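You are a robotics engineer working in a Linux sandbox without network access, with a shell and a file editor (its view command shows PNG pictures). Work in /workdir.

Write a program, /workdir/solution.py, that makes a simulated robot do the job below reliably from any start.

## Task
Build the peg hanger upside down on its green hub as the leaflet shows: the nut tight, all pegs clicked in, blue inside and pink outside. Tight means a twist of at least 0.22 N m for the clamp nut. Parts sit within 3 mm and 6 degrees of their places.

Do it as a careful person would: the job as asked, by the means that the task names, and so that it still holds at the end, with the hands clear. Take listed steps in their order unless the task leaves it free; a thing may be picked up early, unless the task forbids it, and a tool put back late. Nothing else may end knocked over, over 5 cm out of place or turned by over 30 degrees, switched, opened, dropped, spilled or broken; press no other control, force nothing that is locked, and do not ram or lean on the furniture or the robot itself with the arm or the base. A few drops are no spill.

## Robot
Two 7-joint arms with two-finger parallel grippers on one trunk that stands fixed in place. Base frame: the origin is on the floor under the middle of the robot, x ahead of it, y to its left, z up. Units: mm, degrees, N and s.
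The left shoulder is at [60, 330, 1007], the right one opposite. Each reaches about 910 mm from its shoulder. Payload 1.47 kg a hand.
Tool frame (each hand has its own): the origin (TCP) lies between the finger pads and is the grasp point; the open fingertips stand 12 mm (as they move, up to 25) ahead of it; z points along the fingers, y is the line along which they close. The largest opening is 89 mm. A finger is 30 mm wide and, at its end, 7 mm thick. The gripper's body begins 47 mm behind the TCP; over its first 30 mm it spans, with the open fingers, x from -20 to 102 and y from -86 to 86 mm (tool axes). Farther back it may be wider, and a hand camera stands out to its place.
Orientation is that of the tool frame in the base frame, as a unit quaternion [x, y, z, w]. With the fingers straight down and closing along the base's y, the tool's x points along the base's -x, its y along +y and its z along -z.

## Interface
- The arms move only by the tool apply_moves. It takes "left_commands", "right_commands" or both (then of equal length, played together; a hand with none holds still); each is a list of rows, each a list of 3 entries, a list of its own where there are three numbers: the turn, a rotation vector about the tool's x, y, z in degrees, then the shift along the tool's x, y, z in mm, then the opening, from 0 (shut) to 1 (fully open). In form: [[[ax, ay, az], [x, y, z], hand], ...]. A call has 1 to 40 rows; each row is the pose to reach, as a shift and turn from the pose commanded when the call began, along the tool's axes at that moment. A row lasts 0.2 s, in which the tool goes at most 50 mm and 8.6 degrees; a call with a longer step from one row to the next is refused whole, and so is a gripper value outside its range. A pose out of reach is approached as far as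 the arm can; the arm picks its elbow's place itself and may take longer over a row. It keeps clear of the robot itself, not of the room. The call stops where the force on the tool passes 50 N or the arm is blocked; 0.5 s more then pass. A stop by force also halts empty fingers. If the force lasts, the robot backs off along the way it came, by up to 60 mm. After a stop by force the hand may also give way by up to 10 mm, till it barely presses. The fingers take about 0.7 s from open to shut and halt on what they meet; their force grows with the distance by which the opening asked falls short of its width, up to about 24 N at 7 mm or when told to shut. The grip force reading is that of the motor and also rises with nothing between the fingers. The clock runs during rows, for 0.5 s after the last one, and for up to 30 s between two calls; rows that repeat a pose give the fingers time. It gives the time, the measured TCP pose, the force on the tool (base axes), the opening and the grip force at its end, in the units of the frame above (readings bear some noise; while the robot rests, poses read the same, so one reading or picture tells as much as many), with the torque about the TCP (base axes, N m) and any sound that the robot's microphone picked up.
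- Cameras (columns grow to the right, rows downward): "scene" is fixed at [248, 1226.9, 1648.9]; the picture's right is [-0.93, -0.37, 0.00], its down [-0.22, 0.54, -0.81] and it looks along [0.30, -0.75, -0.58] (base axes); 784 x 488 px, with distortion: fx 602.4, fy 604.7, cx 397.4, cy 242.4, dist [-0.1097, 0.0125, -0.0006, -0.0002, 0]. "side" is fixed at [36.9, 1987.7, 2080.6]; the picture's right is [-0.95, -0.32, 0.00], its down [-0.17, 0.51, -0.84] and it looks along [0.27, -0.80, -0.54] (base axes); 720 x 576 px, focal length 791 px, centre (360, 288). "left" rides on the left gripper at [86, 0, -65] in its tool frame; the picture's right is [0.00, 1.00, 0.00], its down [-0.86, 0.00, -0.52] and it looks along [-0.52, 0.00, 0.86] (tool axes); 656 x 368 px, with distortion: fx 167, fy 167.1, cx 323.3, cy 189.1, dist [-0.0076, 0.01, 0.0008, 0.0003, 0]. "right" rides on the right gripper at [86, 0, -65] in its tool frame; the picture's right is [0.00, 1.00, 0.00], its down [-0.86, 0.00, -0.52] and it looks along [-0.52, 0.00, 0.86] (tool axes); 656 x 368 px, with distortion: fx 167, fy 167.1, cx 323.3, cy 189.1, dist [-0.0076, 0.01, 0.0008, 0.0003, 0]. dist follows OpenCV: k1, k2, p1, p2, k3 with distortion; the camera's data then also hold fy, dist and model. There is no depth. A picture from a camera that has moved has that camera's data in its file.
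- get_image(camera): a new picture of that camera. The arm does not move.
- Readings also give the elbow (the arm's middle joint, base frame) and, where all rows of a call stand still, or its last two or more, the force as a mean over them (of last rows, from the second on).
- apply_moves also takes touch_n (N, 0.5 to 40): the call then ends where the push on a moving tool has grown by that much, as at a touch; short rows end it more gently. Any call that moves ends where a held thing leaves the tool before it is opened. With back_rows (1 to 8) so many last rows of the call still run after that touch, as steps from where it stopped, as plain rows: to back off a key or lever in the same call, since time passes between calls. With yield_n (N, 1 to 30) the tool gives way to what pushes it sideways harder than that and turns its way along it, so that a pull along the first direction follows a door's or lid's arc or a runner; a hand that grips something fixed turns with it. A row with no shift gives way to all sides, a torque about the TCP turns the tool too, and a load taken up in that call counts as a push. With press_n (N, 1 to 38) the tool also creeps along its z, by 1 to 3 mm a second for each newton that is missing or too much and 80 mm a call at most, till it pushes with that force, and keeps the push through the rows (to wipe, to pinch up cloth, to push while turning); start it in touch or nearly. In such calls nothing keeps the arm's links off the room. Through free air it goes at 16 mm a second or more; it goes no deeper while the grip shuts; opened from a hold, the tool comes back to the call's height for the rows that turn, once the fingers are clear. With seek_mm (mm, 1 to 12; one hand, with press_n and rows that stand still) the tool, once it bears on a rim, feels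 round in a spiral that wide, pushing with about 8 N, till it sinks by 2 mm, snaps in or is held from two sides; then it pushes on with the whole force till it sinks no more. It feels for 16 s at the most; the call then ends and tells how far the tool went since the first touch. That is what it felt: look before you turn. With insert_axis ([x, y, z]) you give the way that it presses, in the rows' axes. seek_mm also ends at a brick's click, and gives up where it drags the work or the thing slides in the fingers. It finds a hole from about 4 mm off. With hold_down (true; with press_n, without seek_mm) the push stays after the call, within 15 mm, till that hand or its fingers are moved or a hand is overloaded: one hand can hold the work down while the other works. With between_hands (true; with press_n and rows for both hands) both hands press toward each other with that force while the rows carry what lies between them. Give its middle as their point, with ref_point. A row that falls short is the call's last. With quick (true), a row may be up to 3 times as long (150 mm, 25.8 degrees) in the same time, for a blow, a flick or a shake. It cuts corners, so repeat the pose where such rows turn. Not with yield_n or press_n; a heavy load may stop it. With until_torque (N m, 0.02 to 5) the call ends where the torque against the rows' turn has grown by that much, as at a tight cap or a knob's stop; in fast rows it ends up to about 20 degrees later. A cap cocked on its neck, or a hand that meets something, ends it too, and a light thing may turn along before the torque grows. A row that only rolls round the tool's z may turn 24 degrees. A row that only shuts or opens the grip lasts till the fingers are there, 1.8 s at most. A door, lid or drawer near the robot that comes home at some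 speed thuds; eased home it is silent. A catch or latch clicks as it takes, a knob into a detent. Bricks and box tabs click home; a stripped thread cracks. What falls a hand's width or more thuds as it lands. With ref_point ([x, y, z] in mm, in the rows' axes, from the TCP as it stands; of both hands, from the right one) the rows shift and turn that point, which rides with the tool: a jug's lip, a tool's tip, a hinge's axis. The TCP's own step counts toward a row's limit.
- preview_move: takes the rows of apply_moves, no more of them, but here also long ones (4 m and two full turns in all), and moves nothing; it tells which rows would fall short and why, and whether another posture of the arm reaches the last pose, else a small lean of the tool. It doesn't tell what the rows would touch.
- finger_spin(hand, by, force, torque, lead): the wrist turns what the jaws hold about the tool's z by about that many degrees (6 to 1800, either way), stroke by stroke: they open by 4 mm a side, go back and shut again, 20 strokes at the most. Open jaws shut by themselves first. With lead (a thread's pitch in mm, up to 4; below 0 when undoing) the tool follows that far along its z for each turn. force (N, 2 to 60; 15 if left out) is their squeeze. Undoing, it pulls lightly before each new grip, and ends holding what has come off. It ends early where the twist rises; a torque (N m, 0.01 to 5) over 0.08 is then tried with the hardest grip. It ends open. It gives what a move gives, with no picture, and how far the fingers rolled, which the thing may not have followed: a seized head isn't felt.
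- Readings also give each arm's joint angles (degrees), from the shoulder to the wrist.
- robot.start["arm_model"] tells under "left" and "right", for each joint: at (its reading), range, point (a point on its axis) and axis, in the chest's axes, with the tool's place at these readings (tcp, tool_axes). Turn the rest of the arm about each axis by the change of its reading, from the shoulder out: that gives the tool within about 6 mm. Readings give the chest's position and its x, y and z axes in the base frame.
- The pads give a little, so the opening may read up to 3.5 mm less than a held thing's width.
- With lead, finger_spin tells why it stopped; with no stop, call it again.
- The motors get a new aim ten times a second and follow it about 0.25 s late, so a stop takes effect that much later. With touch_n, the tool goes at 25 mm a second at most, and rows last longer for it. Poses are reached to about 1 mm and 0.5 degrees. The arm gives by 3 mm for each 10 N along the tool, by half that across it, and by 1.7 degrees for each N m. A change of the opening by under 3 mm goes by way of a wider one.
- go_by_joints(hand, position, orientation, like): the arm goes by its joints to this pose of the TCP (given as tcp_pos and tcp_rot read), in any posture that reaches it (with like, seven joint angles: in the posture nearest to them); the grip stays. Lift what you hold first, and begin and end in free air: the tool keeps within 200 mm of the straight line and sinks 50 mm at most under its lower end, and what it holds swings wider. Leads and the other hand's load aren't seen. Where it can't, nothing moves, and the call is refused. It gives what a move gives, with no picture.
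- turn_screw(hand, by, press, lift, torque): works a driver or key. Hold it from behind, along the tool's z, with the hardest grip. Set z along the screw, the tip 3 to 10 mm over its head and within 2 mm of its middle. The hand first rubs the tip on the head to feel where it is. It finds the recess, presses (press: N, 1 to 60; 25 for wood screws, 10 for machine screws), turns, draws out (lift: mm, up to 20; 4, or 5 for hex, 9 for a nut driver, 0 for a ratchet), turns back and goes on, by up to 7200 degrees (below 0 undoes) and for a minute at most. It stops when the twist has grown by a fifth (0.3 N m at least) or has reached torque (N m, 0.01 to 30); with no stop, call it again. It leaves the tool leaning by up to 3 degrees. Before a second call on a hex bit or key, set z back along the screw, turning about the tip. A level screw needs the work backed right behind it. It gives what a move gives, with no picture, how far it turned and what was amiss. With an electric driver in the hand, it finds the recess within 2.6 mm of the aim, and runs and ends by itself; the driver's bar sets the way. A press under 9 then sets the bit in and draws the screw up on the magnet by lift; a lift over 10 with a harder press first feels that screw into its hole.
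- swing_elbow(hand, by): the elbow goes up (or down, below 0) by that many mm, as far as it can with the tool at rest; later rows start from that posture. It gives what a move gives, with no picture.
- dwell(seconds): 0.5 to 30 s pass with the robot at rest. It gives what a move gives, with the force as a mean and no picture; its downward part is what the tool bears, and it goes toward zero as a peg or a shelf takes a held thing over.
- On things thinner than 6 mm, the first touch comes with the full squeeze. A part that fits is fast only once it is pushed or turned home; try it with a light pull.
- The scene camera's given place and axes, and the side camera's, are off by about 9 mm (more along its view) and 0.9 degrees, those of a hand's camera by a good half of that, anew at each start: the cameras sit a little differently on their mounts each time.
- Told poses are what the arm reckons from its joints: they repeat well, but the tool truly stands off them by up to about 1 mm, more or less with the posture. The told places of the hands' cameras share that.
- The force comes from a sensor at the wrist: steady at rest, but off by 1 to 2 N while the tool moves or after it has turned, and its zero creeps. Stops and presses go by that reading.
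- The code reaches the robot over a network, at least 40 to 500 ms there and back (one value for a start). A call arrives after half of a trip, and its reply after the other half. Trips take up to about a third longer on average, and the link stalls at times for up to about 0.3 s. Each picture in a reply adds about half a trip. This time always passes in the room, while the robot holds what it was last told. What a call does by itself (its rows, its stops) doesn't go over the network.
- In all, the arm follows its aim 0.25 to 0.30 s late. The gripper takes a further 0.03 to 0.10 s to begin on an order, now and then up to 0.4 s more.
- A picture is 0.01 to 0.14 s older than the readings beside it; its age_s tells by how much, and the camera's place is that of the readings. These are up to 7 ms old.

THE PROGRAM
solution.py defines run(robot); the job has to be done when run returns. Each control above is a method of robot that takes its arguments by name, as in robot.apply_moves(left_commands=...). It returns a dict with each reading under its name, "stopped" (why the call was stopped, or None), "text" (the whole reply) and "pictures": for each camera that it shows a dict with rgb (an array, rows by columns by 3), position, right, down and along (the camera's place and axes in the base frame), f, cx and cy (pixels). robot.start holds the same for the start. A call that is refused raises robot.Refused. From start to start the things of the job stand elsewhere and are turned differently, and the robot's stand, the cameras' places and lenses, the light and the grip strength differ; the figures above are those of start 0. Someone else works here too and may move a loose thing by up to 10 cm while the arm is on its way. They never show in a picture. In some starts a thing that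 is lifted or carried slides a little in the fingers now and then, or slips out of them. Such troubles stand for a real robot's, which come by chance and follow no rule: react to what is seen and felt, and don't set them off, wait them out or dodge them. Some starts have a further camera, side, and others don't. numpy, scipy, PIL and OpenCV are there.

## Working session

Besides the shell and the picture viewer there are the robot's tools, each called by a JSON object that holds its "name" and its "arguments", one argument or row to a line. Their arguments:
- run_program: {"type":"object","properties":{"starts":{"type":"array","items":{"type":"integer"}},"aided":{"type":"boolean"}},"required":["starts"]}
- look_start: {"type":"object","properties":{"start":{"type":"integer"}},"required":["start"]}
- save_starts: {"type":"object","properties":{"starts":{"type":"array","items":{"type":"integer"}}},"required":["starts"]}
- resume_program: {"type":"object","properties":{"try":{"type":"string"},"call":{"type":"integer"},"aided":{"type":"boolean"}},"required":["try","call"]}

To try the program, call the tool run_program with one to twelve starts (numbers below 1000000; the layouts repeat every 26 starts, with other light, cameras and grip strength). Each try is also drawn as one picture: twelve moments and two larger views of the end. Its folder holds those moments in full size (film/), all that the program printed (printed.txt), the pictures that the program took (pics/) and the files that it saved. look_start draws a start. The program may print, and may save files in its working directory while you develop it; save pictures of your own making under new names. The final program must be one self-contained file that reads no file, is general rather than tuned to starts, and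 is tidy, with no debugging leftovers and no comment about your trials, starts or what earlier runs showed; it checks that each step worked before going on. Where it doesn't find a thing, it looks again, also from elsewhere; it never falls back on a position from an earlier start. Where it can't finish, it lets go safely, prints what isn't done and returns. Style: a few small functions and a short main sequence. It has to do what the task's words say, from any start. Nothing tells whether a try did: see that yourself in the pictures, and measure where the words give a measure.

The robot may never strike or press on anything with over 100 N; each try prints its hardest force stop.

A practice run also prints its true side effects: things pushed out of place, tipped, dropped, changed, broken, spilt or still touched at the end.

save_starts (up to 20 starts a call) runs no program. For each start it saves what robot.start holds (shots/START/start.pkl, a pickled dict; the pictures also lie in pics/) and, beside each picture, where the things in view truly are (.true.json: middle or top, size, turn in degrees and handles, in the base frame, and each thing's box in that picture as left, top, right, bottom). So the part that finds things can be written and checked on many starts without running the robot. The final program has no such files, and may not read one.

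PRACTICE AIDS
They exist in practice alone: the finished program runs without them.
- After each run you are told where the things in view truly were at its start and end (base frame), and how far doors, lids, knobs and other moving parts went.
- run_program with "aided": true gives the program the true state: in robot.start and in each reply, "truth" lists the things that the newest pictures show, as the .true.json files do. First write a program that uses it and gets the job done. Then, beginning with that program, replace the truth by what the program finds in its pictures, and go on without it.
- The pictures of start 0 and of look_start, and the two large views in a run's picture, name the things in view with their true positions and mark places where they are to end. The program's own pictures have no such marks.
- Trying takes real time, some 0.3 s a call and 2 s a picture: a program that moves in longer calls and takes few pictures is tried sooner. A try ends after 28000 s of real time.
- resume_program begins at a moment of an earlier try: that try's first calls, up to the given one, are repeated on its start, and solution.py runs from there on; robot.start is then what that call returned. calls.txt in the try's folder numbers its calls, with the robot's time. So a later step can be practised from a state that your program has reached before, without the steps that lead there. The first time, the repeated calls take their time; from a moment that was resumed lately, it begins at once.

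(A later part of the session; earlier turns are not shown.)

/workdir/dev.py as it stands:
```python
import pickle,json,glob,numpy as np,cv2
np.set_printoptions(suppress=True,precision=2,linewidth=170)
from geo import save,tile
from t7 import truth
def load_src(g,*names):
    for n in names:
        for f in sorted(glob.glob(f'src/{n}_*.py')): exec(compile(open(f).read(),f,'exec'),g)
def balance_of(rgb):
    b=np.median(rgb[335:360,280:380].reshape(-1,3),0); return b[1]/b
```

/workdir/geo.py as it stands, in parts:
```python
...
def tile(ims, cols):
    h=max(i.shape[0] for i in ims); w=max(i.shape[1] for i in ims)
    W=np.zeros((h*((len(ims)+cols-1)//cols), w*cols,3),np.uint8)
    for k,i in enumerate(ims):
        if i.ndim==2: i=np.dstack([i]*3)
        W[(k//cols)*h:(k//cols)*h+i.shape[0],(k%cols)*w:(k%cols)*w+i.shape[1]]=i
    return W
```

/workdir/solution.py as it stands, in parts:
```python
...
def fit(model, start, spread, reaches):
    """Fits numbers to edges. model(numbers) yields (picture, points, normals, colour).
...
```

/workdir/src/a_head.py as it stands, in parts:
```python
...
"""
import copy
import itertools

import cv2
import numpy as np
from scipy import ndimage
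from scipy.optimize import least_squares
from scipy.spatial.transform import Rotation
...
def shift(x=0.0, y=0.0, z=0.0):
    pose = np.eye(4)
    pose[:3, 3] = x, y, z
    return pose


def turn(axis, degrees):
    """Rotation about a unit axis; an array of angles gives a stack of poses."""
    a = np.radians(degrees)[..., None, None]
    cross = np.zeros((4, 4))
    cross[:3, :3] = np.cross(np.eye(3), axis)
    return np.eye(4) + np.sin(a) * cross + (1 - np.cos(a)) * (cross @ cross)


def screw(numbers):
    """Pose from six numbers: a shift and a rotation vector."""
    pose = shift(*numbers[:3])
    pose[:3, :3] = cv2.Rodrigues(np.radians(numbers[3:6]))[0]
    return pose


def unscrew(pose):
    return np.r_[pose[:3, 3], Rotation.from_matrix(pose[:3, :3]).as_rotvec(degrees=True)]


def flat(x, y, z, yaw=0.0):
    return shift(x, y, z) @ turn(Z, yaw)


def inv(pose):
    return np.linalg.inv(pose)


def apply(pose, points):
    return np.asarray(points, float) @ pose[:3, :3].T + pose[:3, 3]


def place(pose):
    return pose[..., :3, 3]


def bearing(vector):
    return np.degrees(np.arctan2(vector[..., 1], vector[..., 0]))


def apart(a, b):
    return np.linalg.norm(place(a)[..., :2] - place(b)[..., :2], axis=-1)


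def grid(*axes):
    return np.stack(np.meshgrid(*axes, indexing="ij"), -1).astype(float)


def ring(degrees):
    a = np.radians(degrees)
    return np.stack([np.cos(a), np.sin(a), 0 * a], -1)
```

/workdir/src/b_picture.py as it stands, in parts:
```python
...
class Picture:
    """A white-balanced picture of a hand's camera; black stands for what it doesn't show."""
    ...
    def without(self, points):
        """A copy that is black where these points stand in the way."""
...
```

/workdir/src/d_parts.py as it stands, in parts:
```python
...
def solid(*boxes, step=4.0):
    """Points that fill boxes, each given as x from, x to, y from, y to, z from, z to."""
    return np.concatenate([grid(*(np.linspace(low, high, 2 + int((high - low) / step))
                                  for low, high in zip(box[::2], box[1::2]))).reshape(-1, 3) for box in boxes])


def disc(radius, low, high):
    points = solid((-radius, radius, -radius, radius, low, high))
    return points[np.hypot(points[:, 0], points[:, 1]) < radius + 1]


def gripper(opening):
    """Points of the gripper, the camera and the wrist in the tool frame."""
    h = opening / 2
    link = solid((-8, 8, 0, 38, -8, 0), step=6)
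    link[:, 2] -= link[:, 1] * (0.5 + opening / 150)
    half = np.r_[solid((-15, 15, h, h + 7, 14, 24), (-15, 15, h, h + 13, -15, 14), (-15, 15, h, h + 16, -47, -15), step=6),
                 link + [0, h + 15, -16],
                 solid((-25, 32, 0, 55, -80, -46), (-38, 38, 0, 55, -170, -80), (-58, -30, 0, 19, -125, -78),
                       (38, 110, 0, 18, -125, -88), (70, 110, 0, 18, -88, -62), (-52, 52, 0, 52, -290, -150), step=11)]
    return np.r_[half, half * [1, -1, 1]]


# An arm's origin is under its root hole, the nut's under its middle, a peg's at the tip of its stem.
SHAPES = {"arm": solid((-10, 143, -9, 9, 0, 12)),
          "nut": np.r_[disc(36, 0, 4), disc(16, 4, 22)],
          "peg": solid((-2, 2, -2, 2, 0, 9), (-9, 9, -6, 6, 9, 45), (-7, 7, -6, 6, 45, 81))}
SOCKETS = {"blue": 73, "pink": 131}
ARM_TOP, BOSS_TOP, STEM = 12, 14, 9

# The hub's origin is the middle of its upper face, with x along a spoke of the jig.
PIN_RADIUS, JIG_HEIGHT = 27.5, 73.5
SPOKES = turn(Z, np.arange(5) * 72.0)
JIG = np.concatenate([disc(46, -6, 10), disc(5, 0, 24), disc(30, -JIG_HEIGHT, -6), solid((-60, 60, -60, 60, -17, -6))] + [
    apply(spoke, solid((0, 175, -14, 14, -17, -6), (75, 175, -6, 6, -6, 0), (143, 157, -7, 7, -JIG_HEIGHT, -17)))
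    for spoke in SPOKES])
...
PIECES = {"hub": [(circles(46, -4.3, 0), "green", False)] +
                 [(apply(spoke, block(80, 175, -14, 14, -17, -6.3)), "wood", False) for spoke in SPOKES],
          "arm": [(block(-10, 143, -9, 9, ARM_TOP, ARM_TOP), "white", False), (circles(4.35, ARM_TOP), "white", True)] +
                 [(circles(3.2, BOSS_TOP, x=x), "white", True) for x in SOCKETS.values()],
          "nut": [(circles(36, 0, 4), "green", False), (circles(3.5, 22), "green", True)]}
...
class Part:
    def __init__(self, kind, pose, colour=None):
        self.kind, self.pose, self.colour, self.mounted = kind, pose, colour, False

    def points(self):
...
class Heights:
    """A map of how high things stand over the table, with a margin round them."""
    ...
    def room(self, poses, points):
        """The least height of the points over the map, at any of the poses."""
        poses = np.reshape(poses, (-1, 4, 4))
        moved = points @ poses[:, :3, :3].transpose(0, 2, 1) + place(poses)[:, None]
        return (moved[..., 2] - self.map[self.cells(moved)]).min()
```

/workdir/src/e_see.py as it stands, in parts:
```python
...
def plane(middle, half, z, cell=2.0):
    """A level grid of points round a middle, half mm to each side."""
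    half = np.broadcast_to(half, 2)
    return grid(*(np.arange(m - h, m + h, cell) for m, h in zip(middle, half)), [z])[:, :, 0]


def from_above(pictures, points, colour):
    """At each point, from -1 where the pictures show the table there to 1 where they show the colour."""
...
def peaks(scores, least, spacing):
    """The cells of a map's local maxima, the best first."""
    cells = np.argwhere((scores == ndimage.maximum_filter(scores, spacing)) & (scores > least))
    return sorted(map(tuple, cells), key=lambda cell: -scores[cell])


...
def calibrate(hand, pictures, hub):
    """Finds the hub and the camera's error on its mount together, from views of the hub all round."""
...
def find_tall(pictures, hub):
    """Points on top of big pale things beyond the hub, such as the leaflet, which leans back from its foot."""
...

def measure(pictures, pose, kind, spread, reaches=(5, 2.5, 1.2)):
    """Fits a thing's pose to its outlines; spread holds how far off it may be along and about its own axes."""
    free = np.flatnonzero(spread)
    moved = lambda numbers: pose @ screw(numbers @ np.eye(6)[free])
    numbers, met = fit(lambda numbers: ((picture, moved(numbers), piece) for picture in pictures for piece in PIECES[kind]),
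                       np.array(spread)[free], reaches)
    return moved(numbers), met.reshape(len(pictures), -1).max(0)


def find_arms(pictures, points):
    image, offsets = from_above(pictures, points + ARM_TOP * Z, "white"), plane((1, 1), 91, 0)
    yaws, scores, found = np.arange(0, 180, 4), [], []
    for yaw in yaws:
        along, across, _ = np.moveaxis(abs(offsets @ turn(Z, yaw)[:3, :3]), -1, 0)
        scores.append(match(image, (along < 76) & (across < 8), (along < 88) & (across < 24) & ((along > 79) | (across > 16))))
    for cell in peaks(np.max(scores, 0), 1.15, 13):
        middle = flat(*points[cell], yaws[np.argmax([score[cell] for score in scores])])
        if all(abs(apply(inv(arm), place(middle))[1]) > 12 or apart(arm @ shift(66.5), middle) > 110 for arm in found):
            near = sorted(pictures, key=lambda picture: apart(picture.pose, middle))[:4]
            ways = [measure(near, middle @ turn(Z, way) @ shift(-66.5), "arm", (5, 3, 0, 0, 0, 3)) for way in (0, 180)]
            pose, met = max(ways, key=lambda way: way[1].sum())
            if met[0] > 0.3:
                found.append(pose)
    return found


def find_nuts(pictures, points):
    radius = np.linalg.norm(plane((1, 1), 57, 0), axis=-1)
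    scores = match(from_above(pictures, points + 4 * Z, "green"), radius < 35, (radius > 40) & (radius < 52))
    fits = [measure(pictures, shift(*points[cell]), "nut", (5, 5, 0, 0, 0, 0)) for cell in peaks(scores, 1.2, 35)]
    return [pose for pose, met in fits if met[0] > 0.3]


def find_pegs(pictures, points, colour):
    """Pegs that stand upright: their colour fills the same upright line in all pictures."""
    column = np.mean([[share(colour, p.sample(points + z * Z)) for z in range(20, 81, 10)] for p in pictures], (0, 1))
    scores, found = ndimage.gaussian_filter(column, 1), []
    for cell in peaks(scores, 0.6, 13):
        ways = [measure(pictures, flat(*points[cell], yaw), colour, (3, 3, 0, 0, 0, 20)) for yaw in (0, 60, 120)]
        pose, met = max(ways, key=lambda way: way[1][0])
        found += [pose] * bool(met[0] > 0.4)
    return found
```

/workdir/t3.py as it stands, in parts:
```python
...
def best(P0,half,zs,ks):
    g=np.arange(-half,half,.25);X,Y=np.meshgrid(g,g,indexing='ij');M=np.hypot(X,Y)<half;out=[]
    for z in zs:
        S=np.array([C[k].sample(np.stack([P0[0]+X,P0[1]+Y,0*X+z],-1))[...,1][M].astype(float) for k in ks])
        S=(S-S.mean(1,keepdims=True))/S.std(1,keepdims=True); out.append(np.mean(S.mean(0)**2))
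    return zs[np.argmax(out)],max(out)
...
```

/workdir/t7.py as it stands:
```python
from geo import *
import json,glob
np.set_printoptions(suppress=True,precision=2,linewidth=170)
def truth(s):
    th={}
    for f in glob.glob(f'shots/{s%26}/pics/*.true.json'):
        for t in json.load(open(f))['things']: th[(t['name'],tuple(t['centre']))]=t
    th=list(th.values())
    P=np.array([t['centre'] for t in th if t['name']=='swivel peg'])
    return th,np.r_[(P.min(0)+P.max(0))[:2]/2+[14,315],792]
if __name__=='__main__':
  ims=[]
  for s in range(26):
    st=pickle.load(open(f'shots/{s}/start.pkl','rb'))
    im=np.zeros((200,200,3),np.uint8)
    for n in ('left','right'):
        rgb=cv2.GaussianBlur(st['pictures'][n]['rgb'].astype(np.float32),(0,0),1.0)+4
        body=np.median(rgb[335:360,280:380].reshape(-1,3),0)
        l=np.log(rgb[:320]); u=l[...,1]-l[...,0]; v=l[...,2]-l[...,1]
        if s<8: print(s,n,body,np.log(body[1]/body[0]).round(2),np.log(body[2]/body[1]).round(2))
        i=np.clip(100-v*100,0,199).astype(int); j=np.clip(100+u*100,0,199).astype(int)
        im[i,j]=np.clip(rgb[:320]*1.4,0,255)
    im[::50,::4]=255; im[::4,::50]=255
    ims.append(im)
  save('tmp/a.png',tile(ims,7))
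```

```bash
cd /workdir && cat > src/c_hand.py <<'E'


# ---------------------------------------------------------------- hands

CAMERA = shift(86, 0, -65) @ turn(Y, -31)
FINGERTIP = 24


class Trouble(Exception):
    """A step didn't work."""


def pointing(yaw, tilt=0.0):
    """Fingers down with the camera on the side of yaw, then tilted so that they point that way."""
    return turn(Z, yaw) @ turn(X, 180) @ turn(Y, tilt)


class Hand:
    """One arm with its gripper and its camera. grip is the tool's pose in the frame of the held part."""

    def __init__(self, robot, name):
        self.robot, self.name, self.side = robot, name, 1 if name == "left" else -1
        model, chest = robot.start["arm_model"][name], np.array(robot.start["chest position"])
        self.zero, self.limits = np.array(model["at"]), np.array(model["range"])
        self.points = np.array(model["point"]) + chest
        self.axes = np.array(model["axis"]) / np.linalg.norm(model["axis"], axis=1, keepdims=True)
        self.zero_pose = shift(*(model["tcp"] + chest))
        self.zero_pose[:3, :3] = Rotation.from_matrix(np.transpose(model["tool_axes"])).as_matrix()
        self.shoulder = self.points[0]
        self.home = shift(*self.shoulder + [270, 190 * self.side, 50]) @ pointing(0)
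        self.balance, self.mount, self.opening, self.held, self.grip = None, np.zeros(6), 89.0, None, None
        self.read(robot.start)

    def read(self, reply):
        self.pose = shift(*reply[self.name + "_tcp_pos"])
        self.pose[:3, :3] = Rotation.from_quat(reply[self.name + "_tcp_rot"]).as_matrix()
        self.width, self.joints = reply[self.name + "_grip_width"], np.array(reply[self.name + "_joint angles"])
        self.text = reply["text"]
        if self.held:
            self.held.pose = self.pose @ inv(self.grip)
            if self.width < 4:
                self.held = None
                raise Trouble("a part slipped out of the fingers")
        return reply["stopped"]

    def forward(self, joints):
        """Tool poses for rows of joint angles, with each joint's point and axis."""
        frame, points, axes = np.tile(np.eye(4), (len(joints), 1, 1)), [], []
        for point, axis, angle in zip(self.points, self.axes, (joints - self.zero).T):
            points.append(frame[:, :3] @ np.r_[point, 1])
            axes.append(frame[:, :3, :3] @ axis)
            frame = frame @ (shift(*point) @ turn(axis, angle) @ shift(*-point))
        return frame @ self.zero_pose, np.stack(points, 1), np.stack(axes, 1)

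    def solve(self, poses):
        """Joint angles with the elbow up for a stack of poses, and whether each is well within reach."""
        poses = np.reshape(poses, (-1, 4, 4))
        joints = np.tile([0, 30, 0, 75, 0, 60, 0.0], (len(poses), 1))
        joints[:, 0] = np.sign(self.axes[0, 2]) * bearing(place(poses) - 200 * poses[:, :3, 2] - self.shoulder)
        roll = inv(self.forward(joints)[0]) @ poses
        joints[:, 6] = np.sign(self.axes[0, 2]) * bearing(roll[:, :2, 0] + roll[:, 1::-1, 1] * [1, -1])
        for _ in range(16):
            tools, points, axes = self.forward(joints)
            twist = Rotation.from_matrix(poses[:, :3, :3] @ tools[:, :3, :3].transpose(0, 2, 1)).as_rotvec()
            error = np.c_[(place(poses) - place(tools)) / 300, twist]
            slope = np.concatenate([np.cross(axes, place(tools)[:, None] - points) / 300, axes], 2)
            slope[:, 2] = 0
            step = slope @ np.linalg.solve(slope.transpose(0, 2, 1) @ slope + 1e-3 * np.eye(6), error[..., None])
            joints += np.degrees(step[..., 0]) / np.maximum(1, abs(step).max(1) / 0.45)
            joints[:, 3] = np.maximum(joints[:, 3], 33)
        joints[:, 6] = (joints[:, 6] + 180) % 360 - 180
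        inside = ((joints > self.limits[:, 0] + 6) & (joints < self.limits[:, 1] - 6)).all(1)
        return joints, inside & (np.linalg.norm(error, axis=1) < 0.002)

    def reaches(self, poses, rise=0):
        """Which poses of a stack are within reach, also when lifted by rise."""
        poses = np.reshape(poses, (-1, 4, 4))
        good = np.linalg.norm(place(poses) - 250 * poses[:, :3, 2] - self.shoulder, axis=1) < 790
        for height in {0, rise}:
            if good.any():
                good[good] = self.solve(shift(z=height) @ poses[good])[1]
        return good

    def raised(self, pose, height):
        """The pose lifted to a height and drawn in toward the shoulder as far as the reach asks for."""
        inward = ring(bearing(self.shoulder - place(pose)))
        poses = np.array([shift(*inward[:2] * way, max(height - pose[2, 3], 0)) @ pose for way in range(0, 120, 4)])
        return poses[self.reaches(poses).argmax()]

    def swing(self, pose):
        """Goes to a pose by the joints."""
        return self.read(self.robot.go_by_joints(
            hand=self.name, position=place(pose).tolist(), like=self.solve(pose)[0][0].tolist(),
            orientation=Rotation.from_matrix(pose[:3, :3]).as_quat().tolist()))

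    def move(self, *poses, opening=None, step=30.0, rest=0, **options):
        """Goes through the poses in straight lines; tells why the call was stopped, if it was."""
        self.opening = self.opening if opening is None else opening
        rows, last = [], np.zeros(6)
        for pose in poses or [self.pose]:
            goal = unscrew(inv(self.pose) @ pose)
            count = 1 + int(max(np.linalg.norm(goal[:3] - last[:3]) / step, np.linalg.norm(goal[3:] - last[3:]) / 7))
            rows += [[row[3:].tolist(), row[:3].tolist(), self.opening / 89]
                     for row in np.linspace(last, goal, count + 1)[1:]]
            last = goal
        rows += rows[-1:] * rest
        return self.read(self.robot.apply_moves(**{self.name + "_commands": rows}, **options))

    def press(self, force, rest=2, **options):
        """Pushes straight down, however the tool is tilted."""
        return self.move(rest=rest, press_n=force, insert_axis=(-self.pose[2, :3]).tolist(), **options)

    def picture(self):
        """A new picture; the first one, which shows mostly table, sets the white balance."""
        data = self.robot.get_image(camera=self.name)["pictures"][self.name]
        if self.balance is None:
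            rgb = data["rgb"].reshape(-1, 3)
            self.balance = TABLE_BROWN / np.median(rgb[rgb[:, 0] > 1.3 * rgb[:, 2] + 3], 0)
        return Picture(data, self)
E
python - <<'E'
s=open('/workdir/src/d_parts.py').read()
s=s.replace('''SHAPES = {"arm": solid((-10, 143, -9, 9, 0, 12)),
          "nut": np.r_[disc(36, 0, 4), disc(16, 4, 22)],
          "peg": solid((-2, 2, -2, 2, 0, 9), (-9, 9, -6, 6, 9, 45), (-7, 7, -6, 6, 45, 81))}
SOCKETS = {"blue": 73, "pink": 131}
''','''SOCKETS = {"blue": 73, "pink": 131}
SHAPES = {"arm": solid((-10, 143, -9, 9, 0, 13)), "nut": np.r_[disc(36, 0, 4), disc(16, 4, 22)],
          **dict.fromkeys(SOCKETS, solid((-2, 2, -2, 2, 0, 9), (-8, 8, -6, 6, 9, 45), (-6, 6, -6, 6, 45, 81)))}
COUNTS = {"arm": 5, "nut": 1, "blue": 5, "pink": 5}
''')
s=s.replace('''    def __init__(self, kind, pose, colour=None):
        self.kind, self.pose, self.colour, self.mounted = kind, pose, colour, False
''','''    def __init__(self, kind, pose):
        self.kind, self.pose, self.mounted = kind, pose, False
''')
s=s.replace('''    return np.r_[half, half * [1, -1, 1]]''','''    return np.r_[half, half * [1, -1, 1]].astype(np.float32)''')
s=s.replace("def gripper(opening):","@functools.lru_cache(None)\ndef gripper(opening):")
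open('/workdir/src/d_parts.py','w').write(s)
s=open('/workdir/src/a_head.py').read()
s=s.replace("import copy\nimport itertools\n","import copy\nimport functools\nimport itertools\nfrom collections import namedtuple\n").replace("import least_squares","import least_squares, linear_sum_assignment")
s=s.replace('''def grid(*axes)''','''def sine(degrees):
    return abs(np.sin(np.radians(degrees)))


def grid(*axes)''')
open('/workdir/src/a_head.py','w').write(s)
s=open('/workdir/src/e_see.py').read()
a=s.index('def measure(');b=s.index('def find_arms')
s=s[:a]+'''def measure(pictures, pose, kind, spread, about=None):
    """Fits a thing's pose to its outlines, and tells what share of each was met at best.

    spread holds how far off the pose may be along and about the axes of its own frame, or of the frame about.
    """
    free, about = np.flatnonzero(spread), pose if about is None else about
    moved = lambda numbers: about @ screw(numbers @ np.eye(6)[free]) @ inv(about) @ pose
    numbers, met = fit(lambda numbers: ((picture, moved(numbers), piece) for picture in pictures for piece in PIECES[kind]),
                       np.array(spread)[free], (5, 2.5, 1.2))
    return moved(numbers), met.reshape(len(pictures), -1).max(0)


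def best_fit(pictures, poses, kind, spread, about=None):
    """Measures from each of several first guesses in the nearest pictures and keeps the best."""
    near = sorted(pictures, key=lambda picture: np.linalg.norm(place(picture.pose) - place(poses[0])))[:4]
    return max((measure(near, pose, kind, spread, about) for pose in poses), key=lambda result: result[1].sum())


'''+s[b:]
s=s.replace('''            near = sorted(pictures, key=lambda picture: apart(picture.pose, middle))[:4]
            ways = [measure(near, middle @ turn(Z, way) @ shift(-66.5), "arm", (5, 3, 0, 0, 0, 3)) for way in (0, 180)]
            pose, met = max(ways, key=lambda way: way[1].sum())
''','''            pose, met = best_fit(pictures, middle @ turn(Z, [0, 180]) @ shift(-66.5), "arm", (5, 3, 0, 0, 0, 3))
''')
a=s.index('def find_pegs')
s=s[:a]+'''def find_pegs(pictures, points, colour):
    """Pegs that stand in the rack: their colour fills the same upright line in all pictures."""
    points = points[::2, ::2] + [0, 0, RACK_HEIGHT - STEM]
    scores = np.mean([from_above(pictures, points + z * Z, colour) for z in (25, 42, 58, 75)], 0)
    fits = [best_fit(pictures, shift(*points[cell]) @ turn(Z, [0, 60, 120]), colour, (3, 3, 0, 0, 0, 20))
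            for cell in peaks(scores, 0.6, 9)]
    return [pose for pose, met in fits if met[0] > 0.4]
'''
open('/workdir/src/e_see.py','w').write(s)
s=open('/workdir/src/d_parts.py').read()
s=s.replace("ARM_TOP, BOSS_TOP, STEM = 12, 14, 9","ARM_TOP, BOSS_TOP, STEM, RACK_HEIGHT = 12, 14, 9, 16")
open('/workdir/src/d_parts.py','w').write(s)
E
cat > src/f_bench.py <<'E'


# ---------------------------------------------------------------- the bench

# Views: the yaw, distance and lean of the camera; for the loose parts, first the place beside the hub.
HUB_VIEWS = [(0, 260, 25), (-140, 190, 0), (-70, 170, 0), (0, 160, 35), (70, 170, 0), (100, 200, 30), (140, 190, 0)]
TABLE_VIEWS = [[(-30, 150, 0, 300, 10), (-30, 330, 80, 270, 20), (-30, 330, 0, 340, 0), (-30, 330, -80, 270, 20)],
               [(130, 150, 0, 260, 10), (100, 450, 0, 280, 10), (-130, 480, 120, 280, 0), (-130, 120, -120, 260, 0),
                (-50, 60, -60, 260, 35), (0, 80, 0, 280, 40)]]


class Bench:
    """What is known of the things on the table, and the hands' ways over them."""

    def __init__(self, robot):
        self.hands = [Hand(robot, "left"), Hand(robot, "right")]
        self.hub, self.table, self.outline = None, 0.0, None
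        self.fixed, self.parts = np.zeros((0, 3)), []

    def loose(self, kind):
        return [part for part in self.parts if part.kind == kind and not part.mounted]

    def points(self, *skipped):
        return np.concatenate([self.fixed] + [part.points() for part in self.parts if part not in skipped])

    def heights(self, *skipped, under=1e4):
        points = self.points(*skipped)
        return Heights(points[points[:, 2] < self.table + under], self.table)

    def swing(self, hand, goal):
        """Swings a hand to a pose or over it, rising first as far as the way there needs."""
        tops, body = self.heights(hand.held), gripper(round(hand.width))
        if hand.held:
            body = np.r_[body, apply(inv(hand.grip), SHAPES[hand.held.kind])]
        for height in min(hand.pose[2, 3], goal[2, 3]) + np.arange(0, 400, 15):
            start, end = hand.raised(hand.pose, height), hand.raised(goal, height)
            if tops.room(hand.forward(np.linspace(*hand.solve([start, end])[0], 50))[0], body) > 18:
                break
        else:
            raise Trouble("there is no free way for the hand")
        if np.linalg.norm(place(start) - place(hand.pose)) > 3:
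            hand.move(start)
        if hand.swing(end):
            raise Trouble("the hand met something on its way")

    def park(self, *hands):
        for hand in hands:
            if apart(hand.pose, hand.home) > 20:
                self.swing(hand, hand.home)

    def travel(self, hand, *poses, opening=None):
        """Takes a hand through poses in free air, with the other one out of the way."""
        self.park(*(other for other in self.hands if other is not hand))
        self.swing(hand, poses[0])
        if opening or np.linalg.norm(place(poses[-1]) - place(hand.pose)) > 4:
            hand.move(*poses, opening=opening, step=20)

    def view(self, hand, target, yaw, distance, lean):
        """A picture of a point; the camera leans and backs off as much more as reach and room ask for."""
        tops, away = self.heights(), flat(*target, bearing(target - hand.shoulder))
        for more, back in sorted(itertools.product(range(-20, 50, 5), range(0, 150, 30)), key=lambda way: abs(way[0]) + way[1]):
            pose = away @ turn(Y, -more) @ pointing(yaw, lean) @ shift(z=-distance - back) @ inv(CAMERA)
            if hand.reaches(pose)[0] and tops.room(pose, gripper(round(hand.width))) > 30:
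                self.travel(hand, pose)
                break
        return hand.picture()

    def hide(self, picture, hand, part):
        """The picture without the fingers and whatever else may stand between the camera and a part."""
        points = [other.points() for other in self.parts if other is not part]
        if part is not self.hub:
            points.append(self.fixed)
        points, fingers = np.concatenate(points), gripper(round(hand.width))
        return picture.without(np.r_[points[points[:, 2] > part.pose[2, 3] + 11], apply(hand.pose, fingers[fingers[:, 2] > -47])])

    def find_hub(self):
        """Finds the hub, the table's height and the leaflet, and calibrates both cameras on the hub."""
        self.park(*self.hands)
        for x, z in ((520, 90), (420, 130)):
            overview = []
            for hand, y in itertools.product(self.hands, (-280, 0)):
                self.travel(hand, shift(*hand.shoulder + [x, y * hand.side, z]) @ pointing(0) @ inv(CAMERA))
                overview.append(hand.picture())
            rough = find_hub(overview)
            if rough is not None:
                break
        else:
            raise Trouble("the hub isn't to be seen")
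        self.set_hub(rough, overview)
        pictures = {hand: [self.view(hand, place(rough), *view) for view in HUB_VIEWS] for hand in self.hands[::-1]}
        (first, first_met), (second, second_met) = (calibrate(hand, views, rough) for hand, views in pictures.items())
        if min(first_met, second_met) < 0.3:
            raise Trouble("the views of the hub don't agree")
        for picture in overview:
            picture.pose = picture.told @ screw(picture.hand.mount)
        self.set_hub(first @ screw(unscrew(inv(first) @ second) / 2), overview)
        return overview + [picture for views in pictures.values() for picture in views[:2] + views[-1:]]

    def set_hub(self, pose, overview):
        self.hub, self.table = Part("hub", pose), pose[2, 3] - JIG_HEIGHT
        self.tall = find_tall(overview, pose)
        self.fixed = np.r_[apply(pose, JIG), self.tall]

    def survey(self, pictures=()):
        """Finds all loose parts anew; while some are missing, it looks again from elsewhere."""
        mounted, pictures = [part for part in self.parts if part.mounted], list(pictures)
        hidden = np.concatenate([apply(self.hub.pose, JIG)] + [part.points() for part in mounted])
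        points, leaflet = plane(place(self.hub.pose)[:2] + [50, 50], (330, 720), self.table), Heights(self.tall, self.table)
        for views in TABLE_VIEWS:
            for hand in sorted(self.hands, key=lambda hand: -apart(hand.pose, hand.home)):
                pictures += [self.view(hand, place(self.hub.pose) + [x, y * hand.side, -JIG_HEIGHT], yaw * hand.side, *view)
                             for x, y, yaw, *view in views]
            clear = [picture.without(hidden) for picture in pictures]
            self.parts = mounted + [Part(kind, pose) for kind in COUNTS for pose in find_parts(clear, points, kind)
                                    if leaflet.room(pose, SHAPES[kind].mean(0, keepdims=True)) > -25]
            if all(sum(part.kind == kind for part in self.parts) >= count for kind, count in COUNTS.items()):
                break
        if self.outline is None:
            self.outline = find_table(clear, points)
            pad = solid((-32, 32, -32, 32, 0, RACK_HEIGHT))
            self.fixed = np.concatenate([self.fixed] + [pad + [*place(part.pose)[:2], self.table]
                                                        for part in self.parts if part.kind in SOCKETS])
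E
cat >> src/e_see.py <<'E'


def find_parts(pictures, points, kind):
    if kind in SOCKETS:
        return find_pegs(pictures, points, kind)
    return find_arms(pictures, points) if kind == "arm" else find_nuts(pictures, points)


def find_table(pictures, points):
    """The outline of the table's top."""
    bare = ndimage.binary_opening(from_above(pictures, points, "white") < -0.6, iterations=12)
    return cv2.convexHull(points[bare][:, :2].astype(np.float32))
E
cat > src/g_plan.py <<'E'


# ---------------------------------------------------------------- planning

class Kind:
    """How a kind of part is held.

    A grip is a cost and a frame on the part that lies back mm ahead of the TCP. A slant is a cost, a swivel,
    a roll and an opening: the hand comes down turned by so much, and the closing fingers turn the part into
    the grip. The hand takes a last look from hover mm over a pick, and goes straight for clear mm over a goal.
    """

    def __init__(self, grips, slants, back, width, hover, clear, spread):
        self.costs, self.frames = (np.array(column) for column in zip(*sorted(grips, key=lambda grip: grip[0])))
        self.grips, self.slants, self.back = self.frames @ shift(z=-back), sorted(slants), back
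        self.width, self.opening, self.hover, self.clear, self.spread = width, self.slants[0][3], hover, clear, spread

    def picks(self, pose, swivel, roll, opening):
        frames = pose @ self.frames
        frames[:, :3, :3] = turn(Z, swivel)[:3, :3] @ frames[:, :3, :3]
        return shift(z=(opening / 2 + 4) * sine(roll)) @ frames @ turn(X, roll) @ shift(z=-self.back)


def both_ways(*angles):
    return sorted({sign * angle for angle in angles for sign in (1, -1)})


KINDS = {
    "arm": Kind([(abs(x - 52) / 20 + abs(tilt) / 8 + 2 * (side == 0), shift(x, 0, 2.5 + 15 * sine(tilt)) @ pointing(side, tilt))
                 for x in range(2, 143, 10) for side in (0, 180) for tilt in both_ways(0, 12, 24, 36) + [48, 58]],
                [(abs(swivel) / 4 + abs(roll) / 2, swivel, roll, {0: 28, 15: 36, 30: 48, 45: 64}[abs(swivel)])
                 for swivel in both_ways(0, 15, 30, 45) for roll in both_ways(0, 5, 10)],
                back=FINGERTIP, width=18, hover=28, clear=25, spread=(4, 3, 0, 0, 0, 2)),
    "nut": Kind([(tilt / 4, shift(z=6.5 + 15 * sine(tilt)) @ pointing(0, tilt)) for tilt in range(0, 51, 10)],
                [(abs(swivel) / 90, swivel, 0, 46) for swivel in range(-180, 180, 15)],
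                back=FINGERTIP, width=33, hover=32, clear=17, spread=(4, 4, 0, 0, 0, 0)),
    **dict.fromkeys(SOCKETS, Kind(
        [(abs(z - 54) / 5 + abs(tilt) / 8, shift(z=z) @ pointing(side, tilt))
         for z in (47, 54, 62, 72) for side in (0, 180) for tilt in both_ways(0, 8, 16, 24) + [32, 40, 48]],
        [(abs(swivel) / 4, swivel, 0, 26 + abs(swivel) // 5) for swivel in both_ways(0, 15, 30)],
        back=0, width=12, hover=60, clear=55, spread=(3, 3, 0, 0, 0, 0)))}
RISE = 80
EXITS = [shift(z=15)] + [shift(*way * ring(heading)[:2], 15) for way in range(20, 121, 20) for heading in range(0, 360, 30)]

# A goal is a place on a host part: its pose in the host's frame, and the (cost, yaw) turns that it allows.
Goal = namedtuple("Goal", "host offset turns")
Pick = namedtuple("Pick", "cost hand part grip opening route")


def way_out(hand, part, pick, grip, body, tops, floor):
    """The hand's route from a pick to free air; a part that lies under the jig is drawn out sideways."""
    shape, held = SHAPES[part.kind], pick @ inv(grip)
    for step in EXITS:
        if tops.room(step @ held, shape) > 0:
            line = np.linspace(EXITS[0], step, 1 + int(np.hypot(*place(step)[:2]) / 7))
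            if step is EXITS[0] or (floor.room(line @ held, shape) > 0 and tops.room(line @ pick, body) > 1.5
                                    and hand.reaches(step @ pick, RISE - 15)[0]):
                return np.array([pick, EXITS[0] @ pick, step @ pick, shift(z=RISE - 15) @ step @ pick])


def pick_options(bench, part):
    """The cheapest way to take a part up, for each hand and grip that has one."""
    kind, tops, floor, found = KINDS[part.kind], bench.heights(part), bench.heights(part, under=45), {}
    for hand, (cost, swivel, roll, opening) in itertools.product(bench.hands, kind.slants):
        todo = np.array([i for i in range(len(kind.grips)) if (hand, i) not in found], int)
        if len(kind.grips) - len(todo) > 40:
            continue
        picks = kind.picks(part.pose, swivel, roll, opening)
        for i in todo[hand.reaches(picks[todo], RISE)]:
            if tops.room(picks[i], gripper(opening)) < 1:
                continue
            if swivel and part.kind == "arm":
                pivot = shift(*place(part.pose @ kind.frames[i]))
                if floor.room(pivot @ turn(Z, np.linspace(0, swivel, 7)) @ inv(pivot) @ part.pose, SHAPES["arm"]) < -1:
                    continue
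            route = way_out(hand, part, picks[i], kind.grips[i], gripper(opening), tops, floor)
            if route is not None:
                found[hand, i] = Pick(cost + kind.costs[i], hand, part, kind.grips[i], opening, route)
    return found


def place_options(bench, name, goal, skipped=None):
    """The cheapest turn of a goal, as (cost, offset), for each hand and grip that can put a part there."""
    kind, tops, found = KINDS[name], bench.heights(skipped), {}
    usable = np.arange(1 if name == "nut" else len(kind.grips))
    for hand, (cost, yaw) in itertools.product(bench.hands, sorted(goal.turns)):
        todo = np.array([i for i in usable if (hand, i) not in found], int)
        tools = goal.host.pose @ goal.offset @ turn(Z, yaw) @ kind.grips
        for i in todo[hand.reaches(tools[todo], kind.clear)]:
            if tops.room(tools[i], gripper(kind.opening)) > -2:
                found[hand, i] = cost, goal.offset @ turn(Z, yaw)
    return found


def direct(picks, places):
    """The cheapest (cost, pick, offset) that takes a part to a goal in one go; offset is None if there is none."""
    ways = [(pick.cost + places[key][0], pick, places[key][1]) if key in places else (pick.cost + 40, pick, None)
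            for key, pick in picks.items()]
    return min(ways, key=lambda way: way[0], default=(1000, None, None))


def next_move(bench, name, goals):
    """Shares the goals out among the loose parts, and gives the pick, the goal and the offset to begin with."""
    parts = bench.loose(name)
    places = [place_options(bench, name, goal) for goal in goals]
    ways = [[direct(picks, options) for options in places] for picks in (pick_options(bench, part) for part in parts)]
    costs = np.reshape([[way[0] for way in row] for row in ways], (len(parts), len(goals)))
    pairs = [(i, j) for i, j in zip(*linear_sum_assignment(costs ** 1.5)) if ways[i][j][1]]
    if not pairs:
        raise Trouble(f"no {name} part is found within reach")
    i, j = min(pairs, key=lambda pair: apart(parts[pair[0]].pose @ shift(66.5), bench.hub.pose) if name == "arm" else -costs[pair])
    return ways[i][j][1], goals[j], ways[i][j][2]


def free_spot(bench, hand, goals):
    """A pose on the bare table where the held part can be put down, and best be taken on to one of the goals."""
    part, kind, tops = hand.held, KINDS[hand.held.kind], bench.heights(hand.held)
    shape, around = SHAPES[part.kind], np.array([shift(*20 * ring(heading)[:2], 1) for heading in range(0, 360, 60)])
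    places = [place_options(bench, part.kind, goal, part) for goal in goals]
    spots = [point for point in plane(place(bench.hub.pose)[:2], (200, 500), bench.table, 40).reshape(-1, 3)
             if cv2.pointPolygonTest(bench.outline, point[:2].tolist(), True) > np.ptp(shape[:, 0]) / 2 + 30]
    found = []
    for point in sorted(spots, key=lambda point: point[0] + 0.5 * abs(point[1] - hand.pose[1, 3] / 2)):
        poses = shift(*point) @ turn(Z, np.arange(0, 360, 20)) @ shift(-shape[:, 0].mean())
        for pose in poses[hand.reaches(poses @ hand.grip, RISE)]:
            if tops.room(around @ pose, shape) > 0 and tops.room(around @ pose @ hand.grip, gripper(kind.opening)) > 0:
                picks = pick_options(bench, Part(part.kind, pose))
                found.append((min((direct(picks, options)[0] for options in places), default=0), pose))
                break
        if found and (found[-1][0] < 5 or len(found) > 20):
            break
    return min(found, key=lambda way: way[0], default=(0, None))[1]
E
cat > t22.py <<'E'
# offline dry run of the planner on true layouts
from dev import *
load_src(globals(),'a','b','c','d','e','f','g')
import time,sys
COL='blue blue pink blue blue blue pink pink pink pink'.split()  # by (x, y): near first, right row first
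COL=['blue','blue','pink','pink','blue','blue','blue','pink','pink','pink']
def bench_of(s):
    class R: start=pickle.load(open(f'shots/{s}/start.pkl','rb'))
    R.start.setdefault('stopped',None); R.start.setdefault('text','')
    b=Bench(R); th,h=truth(s); hub=flat(h[0]+.5,h[1],793.5); b.hub,b.table=Part('hub',hub),720.
    for t in th:
        c=t['centre']
        if t['name']=='hanger arm': b.parts.append(Part('arm',flat(c[0],c[1],720,t['yaw'])@shift(-66.5)))
        if t['name']=='clamp nut': b.parts.append(Part('nut',flat(c[0],c[1],720)))
    pg=sorted({tuple(t['centre'][:2]) for t in th if t['name']=='swivel peg'}); rc=place(hub)[:2]-[14.5,315]
    for k,(dx,dy) in enumerate(itertools.product(range(-96,97,48),(-30,30))): b.parts.append(Part(COL[k],flat(rc[0]+dx,rc[1]+dy,727)))
    pad=solid((-32,32,-32,32,0,16))
    b.fixed=np.concatenate([apply(hub,JIG)]+[pad+[*place(p.pose)[:2],720] for p in b.parts if p.kind in SOCKETS])
    x,y=place(hub)[:2]; b.outline=np.float32([[x-220,y-620],[x+450,y-620],[x+450,y+680],[x-220,y+680]])[:,None]
    return b
def goals_of(b,name):
    if name=='arm': return [Goal(b.hub,k@shift(PIN_RADIUS),[(0,0)]) for k in SPOKES]
    if name=='nut': return [Goal(b.hub,shift(z=12),[(abs(y)/90,y) for y in range(-180,180,15)])]
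    return [Goal(p,shift(SOCKETS[name],0,5.5),[(abs(y)/3,y+h) for y in both_ways(0,20,45,70) for h in(0,180)]) for p in b.parts if p.kind=='arm']
def desc(pick):
    k=KINDS[pick.part.kind]; g=pick.grip; f=g@shift(z=k.back); tilt=np.degrees(np.arccos(np.clip(-g[2,2],-1,1)))
    d=unscrew(pick.route[0]@inv(pick.part.pose@g))[3:]; ex=apart(pick.route[1],pick.route[2])
    return f"{pick.hand.name[0]}{f[0 if pick.part.kind=='arm' else 2,3]:.0f}"+(f"t{tilt:.0f}" if tilt>1 else '')+(f"w{d[2]:.0f}" if abs(d[2])>5 and pick.part.kind!='nut' else '')+(f"r{np.hypot(*d[:2]):.0f}" if np.hypot(*d[:2])>1 else '')+(f"x{ex:.0f}" if ex else '')
if __name__=='__main__':
  for s in map(int,sys.argv[1:]):
    b=bench_of(s); t=time.time(); line=f'{s} {place(b.hub.pose)[:2].round()}'
    for name in COUNTS:
        goals=goals_of(b,name); line+=' |'
        for _ in range(9):
            if not goals: break
            try: pick,goal,off=next_move(b,name,goals)
            except Trouble as e: line+=' FAIL'; break
            line+=' '+desc(pick); h=pick.hand
            if off is None:
                h.held,h.grip,h.pose=pick.part,pick.grip,pick.route[-1]; pick.part.pose=h.pose@inv(h.grip); p=free_spot(b,h,goals); h.held=None
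                if p is None: line+='NOSPOT'; break
                pick.part.pose=p; line+=f'>{(place(p)-place(b.hub.pose))[:2].round()}'
            else:
                pick.part.pose=goal.host.pose@off; pick.part.mounted=True; goals=[g for g in goals if g is not goal]
                y=abs((bearing(off[:3,0])+90)%180-90)
                if name in SOCKETS and y>1: line+=f'y{y:.0f}'
    print(line,f'{time.time()-t:.0f}s',flush=True)
E
export OMP_NUM_THREADS=1; (timeout 550 python t22.py 0 2 3 7 9 11 12 14 > tmp/o1.txt 2>&1 &  timeout 550 python t22.py 16 17 19 20 22 23 25 13 > tmp/o2.txt 2>&1; wait); cat tmp/o1.txt tmp/o2.txt
```

```text
0 [642. 100.] | l102x20 l52 l52 l52 l52 | l6 | l54t16 l54 r54 r54 r54 | l54t24 l54t8 r54 r54 r54 17s
2 [542.   0.] | l82 l52 l52 l52 l52 | l6 | r54 r54 r54 r54 r54 | r54t8 r54t8 r54 r54 r54 13s
3 [442.  50.] | l52r5x20 l72 r52 l52 l52t12 | l6 | l54 l54 r54 l54 r54 | l54 l54 l54 r54 r54 18s
7 [692.   0.] | l52t24 l52r10 l52 l52t48w34r3 l52t24 | l12t20x20>[-120.  180.] l6 | r54t32 r54t32 r54 r54 r54 | r72t48 r72t48 r54t8 r54 r54 18s
9 [642. 150.] | l52 l52 l52 l52 l52 | l14t30>[-120.  180.] l6 | r54t24 l54t8 l54 l54 r54 | l54t24 r54t16 l54t8 l54 r54 18s
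11 [692.   0.] | l52t12 l52 l52t36w-30 l52 FAIL | r6 | r54>[-160. -180.] r54>[-160.  -20.] l54>[-160.  180.] l54>[-160.  260.] l54>[-160.  180.] l54>[-160.  260.] l54>[-160.  180.] l54>[-160.  260.] l54>[-160.  180.] | r72t48 r54t8 r54t8 r54 r54 59s
12 [642.  50.] | l142t58w15x40 l52t12x40 l52 l52 l52 | l6 | r54t24 l54t8 r54 r54 r54 | l54t48 l54t24 r54 r54 r54 21s
14 [642. -50.] | r52 l52t24 l52 l52 l52 | l12t20>[-120.  180.] l6 | r54t8 r54t8 r54 r54 r54 | r54t24 r54t24 r54 r54 r54 13s
16 [642.  50.] | l142t48x40 l42 l52 l52 l52 | l6 | r54t24 l54t8 r54 r54 r54 | l54t48 l54t24 r54 r54 r54 16s
17 [592.   0.] | l62 l52 l52 l52 l52 | r12t20>[-120. -180.] l6 | r54t8 r54t8 r54 r54 r54 | r54t16 r54t16 r54 r54 r54 16s
19 [542.   0.] | l72 l52 l42 l52 l52 | r9t10>[-120. -180.] l6 | r54 r54 r54 r54 r54 | r54t8 r54t8 r54 r54 r54 17s
20 [692. 100.] | l72 l72x40 l52t12 l52t36w-33r4 l52t12 | l6 | r54t16y20 l62t32 l54t24 l54t8 r54 | r54t24y20 r54t16y20 l62t40 l54t24 r54 23s
22 [692. -50.] | r62t24 l42x40 l52t24 r52t24 l52 | r6 | r54t24 r54t24 r54 r54 r54 | r62t40 r54t32 r54t8 r54 r54 18s
23 [642.  50.] | l52r5 l42 l52 l52 l52 | l16t40x20>[-120.  180.] l6 | r54t24 l54t8 r54 r54 r54 | l54t48 l54t24 r54 r54 r54 18s
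25 [692.   0.] | l62r5x40 l12t12x60>[-68. 285.] r112 l52 l52 l52t24 | r6 | r54t32 r54t32 r54 r54 r54 | r72t48 r72t48 r54t8 r54 r54 23s
13 [642. 150.] | l52 l52 l52 l52 l52 | r6>[-120. -180.] l6 | r54t24 l54t8 l54 l54 r54 | l54t24 r54t16 l54t8 l54 r54 16s
```

```bash
cd /workdir && python - <<'E'
s=open('src/g_plan.py').read()
a=s.index('EXITS ='); b=s.index('# A goal is')
s=s[:a]+'''EXITS = [(np.zeros(2), 0)] + [(way * ring(heading)[:2], yaw) for yaw in (0, 25, -25, 50, -50)
                              for way in range(20, 121, 20) for heading in range(0, 360, 30)]

'''+s[b:]
a=s.index('def way_out'); b=s.index('def pick_options')
s=s[:a]+'''def way_out(hand, part, pick, grip, body, tops, floor):
    """The hand's route from a pick to free air; a part that lies under the jig is drawn out sideways."""
    shape, lifted, tip = SHAPES[part.kind][::3], shift(z=15) @ pick, shift(*apply(pick, FINGERTIP * Z))
    for way, yaw in EXITS:
        out = shift(*way) @ tip @ turn(Z, yaw) @ inv(tip) @ lifted
        if tops.room(out @ inv(grip), shape) > 0:
            line = np.array([lifted @ screw(step) for step in np.linspace(0, unscrew(inv(lifted) @ out), 14)])
            if not way.any() or (floor.room(line @ inv(grip), shape) > 0 and all(tops.room(pose, body) > 1.5 for pose in line[::-1])
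                                 and hand.reaches(line, RISE - 15).all()):
                return np.array([pick, lifted, out, shift(z=RISE - 15) @ out])


'''+s[b:]
s=s.replace("for tilt in both_ways(0, 8, 16, 24) + [32, 40, 48]]","for tilt in both_ways(0, 8, 16, 24, 32) + [40, 48]]")
open('src/g_plan.py','w').write(s)
E
export OMP_NUM_THREADS=1; (timeout 550 python t22.py 11 1 4 5 6 8 10 > tmp/o1.txt 2>&1 &  timeout 550 python t22.py 12 25 15 18 21 24 > tmp/o2.txt 2>&1; wait); cat tmp/o1.txt tmp/o2.txt
```

```text
11 [692.   0.] | l52t12 l52 l52t36w-30 l52 FAIL | r6 | r54>[-160. -180.] r54>[-160.  -20.] l54>[-160.  180.] l54>[-160.  260.] l54>[-160.  180.] l54>[-160.  260.] l54>[-160.  180.] l54>[-160.  260.] l54>[-160.  180.] | r72t48 r54t8 r54t8 r54 r54 80s
1 [642.  50.] | l52x20 l42t12 l52t12 l52 l52 | l6 | r54t24 l54t8 r54 r54 r54 | l54t48 l54t24 r54 r54 r54 26s
4 [642.   0.] | l62t12 r62 l42t12 l52 l52t24 | l6 | r54t16 r54t16 r54 r54 r54 | r54t32 r54t32 r54 r54 r54 17s
5 [542. 100.] | l52 l52x20 l52 l52 l52 | l6 | l54 l54 r54 l54 r54 | l54 l54 r54 r54 r54 40s
6 [492.   0.] | l82t12x20 l52 l52 l52 l52 | l6 | r54 l54 r54 r54 r54 | r54 r54 r54 r54 r54 23s
8 [542.  50.] | l52 l62 l52 l52 l52 | l6 | r54 l54 r54 r54 r54 | r54t16 r54 l54 r54 r54 16s
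10 [592. -50.] | l42t12x20 r62t12 l52t24 l52 l52 | l6 | r54 r54 r54 r54 r54 | r54t16 r54t8 r54 r54 r54 22s
12 [642.  50.] | l142t58w15x40 l52t12x40 l52 l52 l52 | l6 | r54t24 l54t8 r54 r54 r54 | l54t48 l54t24 r54 r54 r54 28s
25 [692.   0.] | l62r5x40 l12t12x60>[-68. 285.] r112 l52 l52 l52t24 | r6 | r54t32 r54t32 r54 r54 r54 | r72t48 r72t48 r54t8 r54 r54 32s
15 [642. -50.] | l62t24x20 l42t24 l52 l52 l52t12 | r6 | r54t8 r54t8 r54 r54 r54 | r54t24 r54t24 r54 r54 r54 21s
18 [592. 150.] | l52 l52 l52 l52 l52t12 | l6 | l54 l54 r54 l54 r54 | l54t8 l54 l54 r54 r54 15s
21 [442.  50.] | r142r5 l52 l52 l52 l52 | l6 | l54 l54 r54 l54 r54 | l54 l54 l54 r54 r54 18s
24 [642.   0.] | l52 l52t12 l52t12 l52 l52 | r6 | r54t16 r54t16 r54 r54 r54 | r54t32 r54t32 r54 r54 r54 18s
```

```bash
cd /workdir && cat > t23.py <<'E'
from t22 import *
b=bench_of(11); part=min(b.loose('arm'),key=lambda p:apart(p.pose@shift(66.5),b.hub.pose)); print(part.pose[:2,3],bearing(part.pose[:3,0]))
k=KINDS['arm']; tops=b.heights(part); floor=b.heights(part,under=45); R=[]
for h in b.hands:
  for cost,w,r,op in k.slants:
    P=k.picks(part.pose,w,r,op)
    for i in np.flatnonzero(h.reaches(P,80)):
        f=k.frames[i]; R.append((round(float(tops.room(P[i],gripper(op))),1),h.name,w,r,f[0,3],round(np.degrees(np.arcsin(f[0,2]))),f[0,0]>0))
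R.sort(reverse=True); print(*R[:25],sep='\n')
E
python t23.py
```

```text
[777.52 134.09] -166.0
(3.3, 'left', -45, 10, np.float64(102.0), -36, np.True_)
(3.3, 'left', -45, -10, np.float64(102.0), -36, np.False_)
(3.0, 'left', -30, 10, np.float64(92.0), -36, np.True_)
(3.0, 'left', -30, -10, np.float64(92.0), -36, np.False_)
(2.6, 'left', 45, 10, np.float64(142.0), 24, np.True_)
(2.6, 'left', 45, -10, np.float64(142.0), 24, np.False_)
(2.6, 'left', -45, 10, np.float64(112.0), -24, np.True_)
(2.6, 'left', -45, 10, np.float64(102.0), -24, np.True_)
(2.6, 'left', -45, -10, np.float64(112.0), -24, np.False_)
(2.6, 'left', -45, -10, np.float64(102.0), -24, np.False_)
(2.4, 'right', -15, -10, np.float64(102.0), -24, np.False_)
(2.4, 'right', -15, -10, np.float64(92.0), -24, np.False_)
(2.4, 'left', 30, 10, np.float64(142.0), 24, np.True_)
(2.4, 'left', 30, -10, np.float64(142.0), 24, np.False_)
(2.4, 'left', 15, 10, np.float64(142.0), 24, np.True_)
(2.4, 'left', -15, -10, np.float64(102.0), -24, np.False_)
(2.4, 'left', -15, -10, np.float64(92.0), -24, np.False_)
(2.4, 'left', -30, 10, np.float64(102.0), -24, np.True_)
(2.4, 'left', -30, 10, np.float64(92.0), -24, np.True_)
(2.4, 'left', -30, -10, np.float64(102.0), -24, np.False_)
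(2.4, 'left', -30, -10, np.float64(92.0), -24, np.False_)
(2.3, 'left', 45, 5, np.float64(142.0), 12, np.True_)
(2.3, 'left', 45, -5, np.float64(142.0), 12, np.False_)
(2.3, 'left', 30, 5, np.float64(142.0), 12, np.True_)
(2.3, 'left', 30, -5, np.float64(142.0), 12, np.False_)
```

```bash
cd /workdir && cat >> t23.py <<'E'
print(*[r for r in R if r[2]==0][:12],sep='\n')
h=b.hands[0]
for dz in (0,2,4):
  for x in (92,102,112,122,132):
    for side in(0,180):
      for t in (0,12,-12):
        g=shift(x,0,2.5+dz+15*sine(t))@pointing(side,t)@shift(z=-24); P=part.pose@g
        rm=tops.room(P,gripper(28))
        if rm>0:
            o=way_out(h,part,P,g,gripper(28),tops,floor); print(dz,x,side,t,round(float(rm),1),h.reaches(P,80),None if o is None else unscrew(o[2]@inv(o[1]))[5].round(),None if o is None else (place(o[2])-place(o[1])).round())
E
python t23.py | tail -n +27
```

```text
(2.3, 'left', 0, 10, np.float64(142.0), 24, np.True_)
(2.1, 'left', 0, 10, np.float64(142.0), 12, np.True_)
(2.1, 'left', 0, 10, np.float64(132.0), 12, np.True_)
(2.1, 'left', 0, 10, np.float64(122.0), 12, np.True_)
(2.1, 'left', 0, -10, np.float64(102.0), -12, np.False_)
(2.0, 'left', 0, 10, np.float64(112.0), 0, np.True_)
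(2.0, 'left', 0, 10, np.float64(102.0), 0, np.True_)
(2.0, 'left', 0, -10, np.float64(112.0), 0, np.False_)
(2.0, 'left', 0, -10, np.float64(102.0), 0, np.False_)
(1.1, 'right', 0, -10, np.float64(122.0), -12, np.False_)
(1.1, 'right', 0, -10, np.float64(112.0), -12, np.False_)
(1.1, 'left', 0, 10, np.float64(112.0), 12, np.True_)
```

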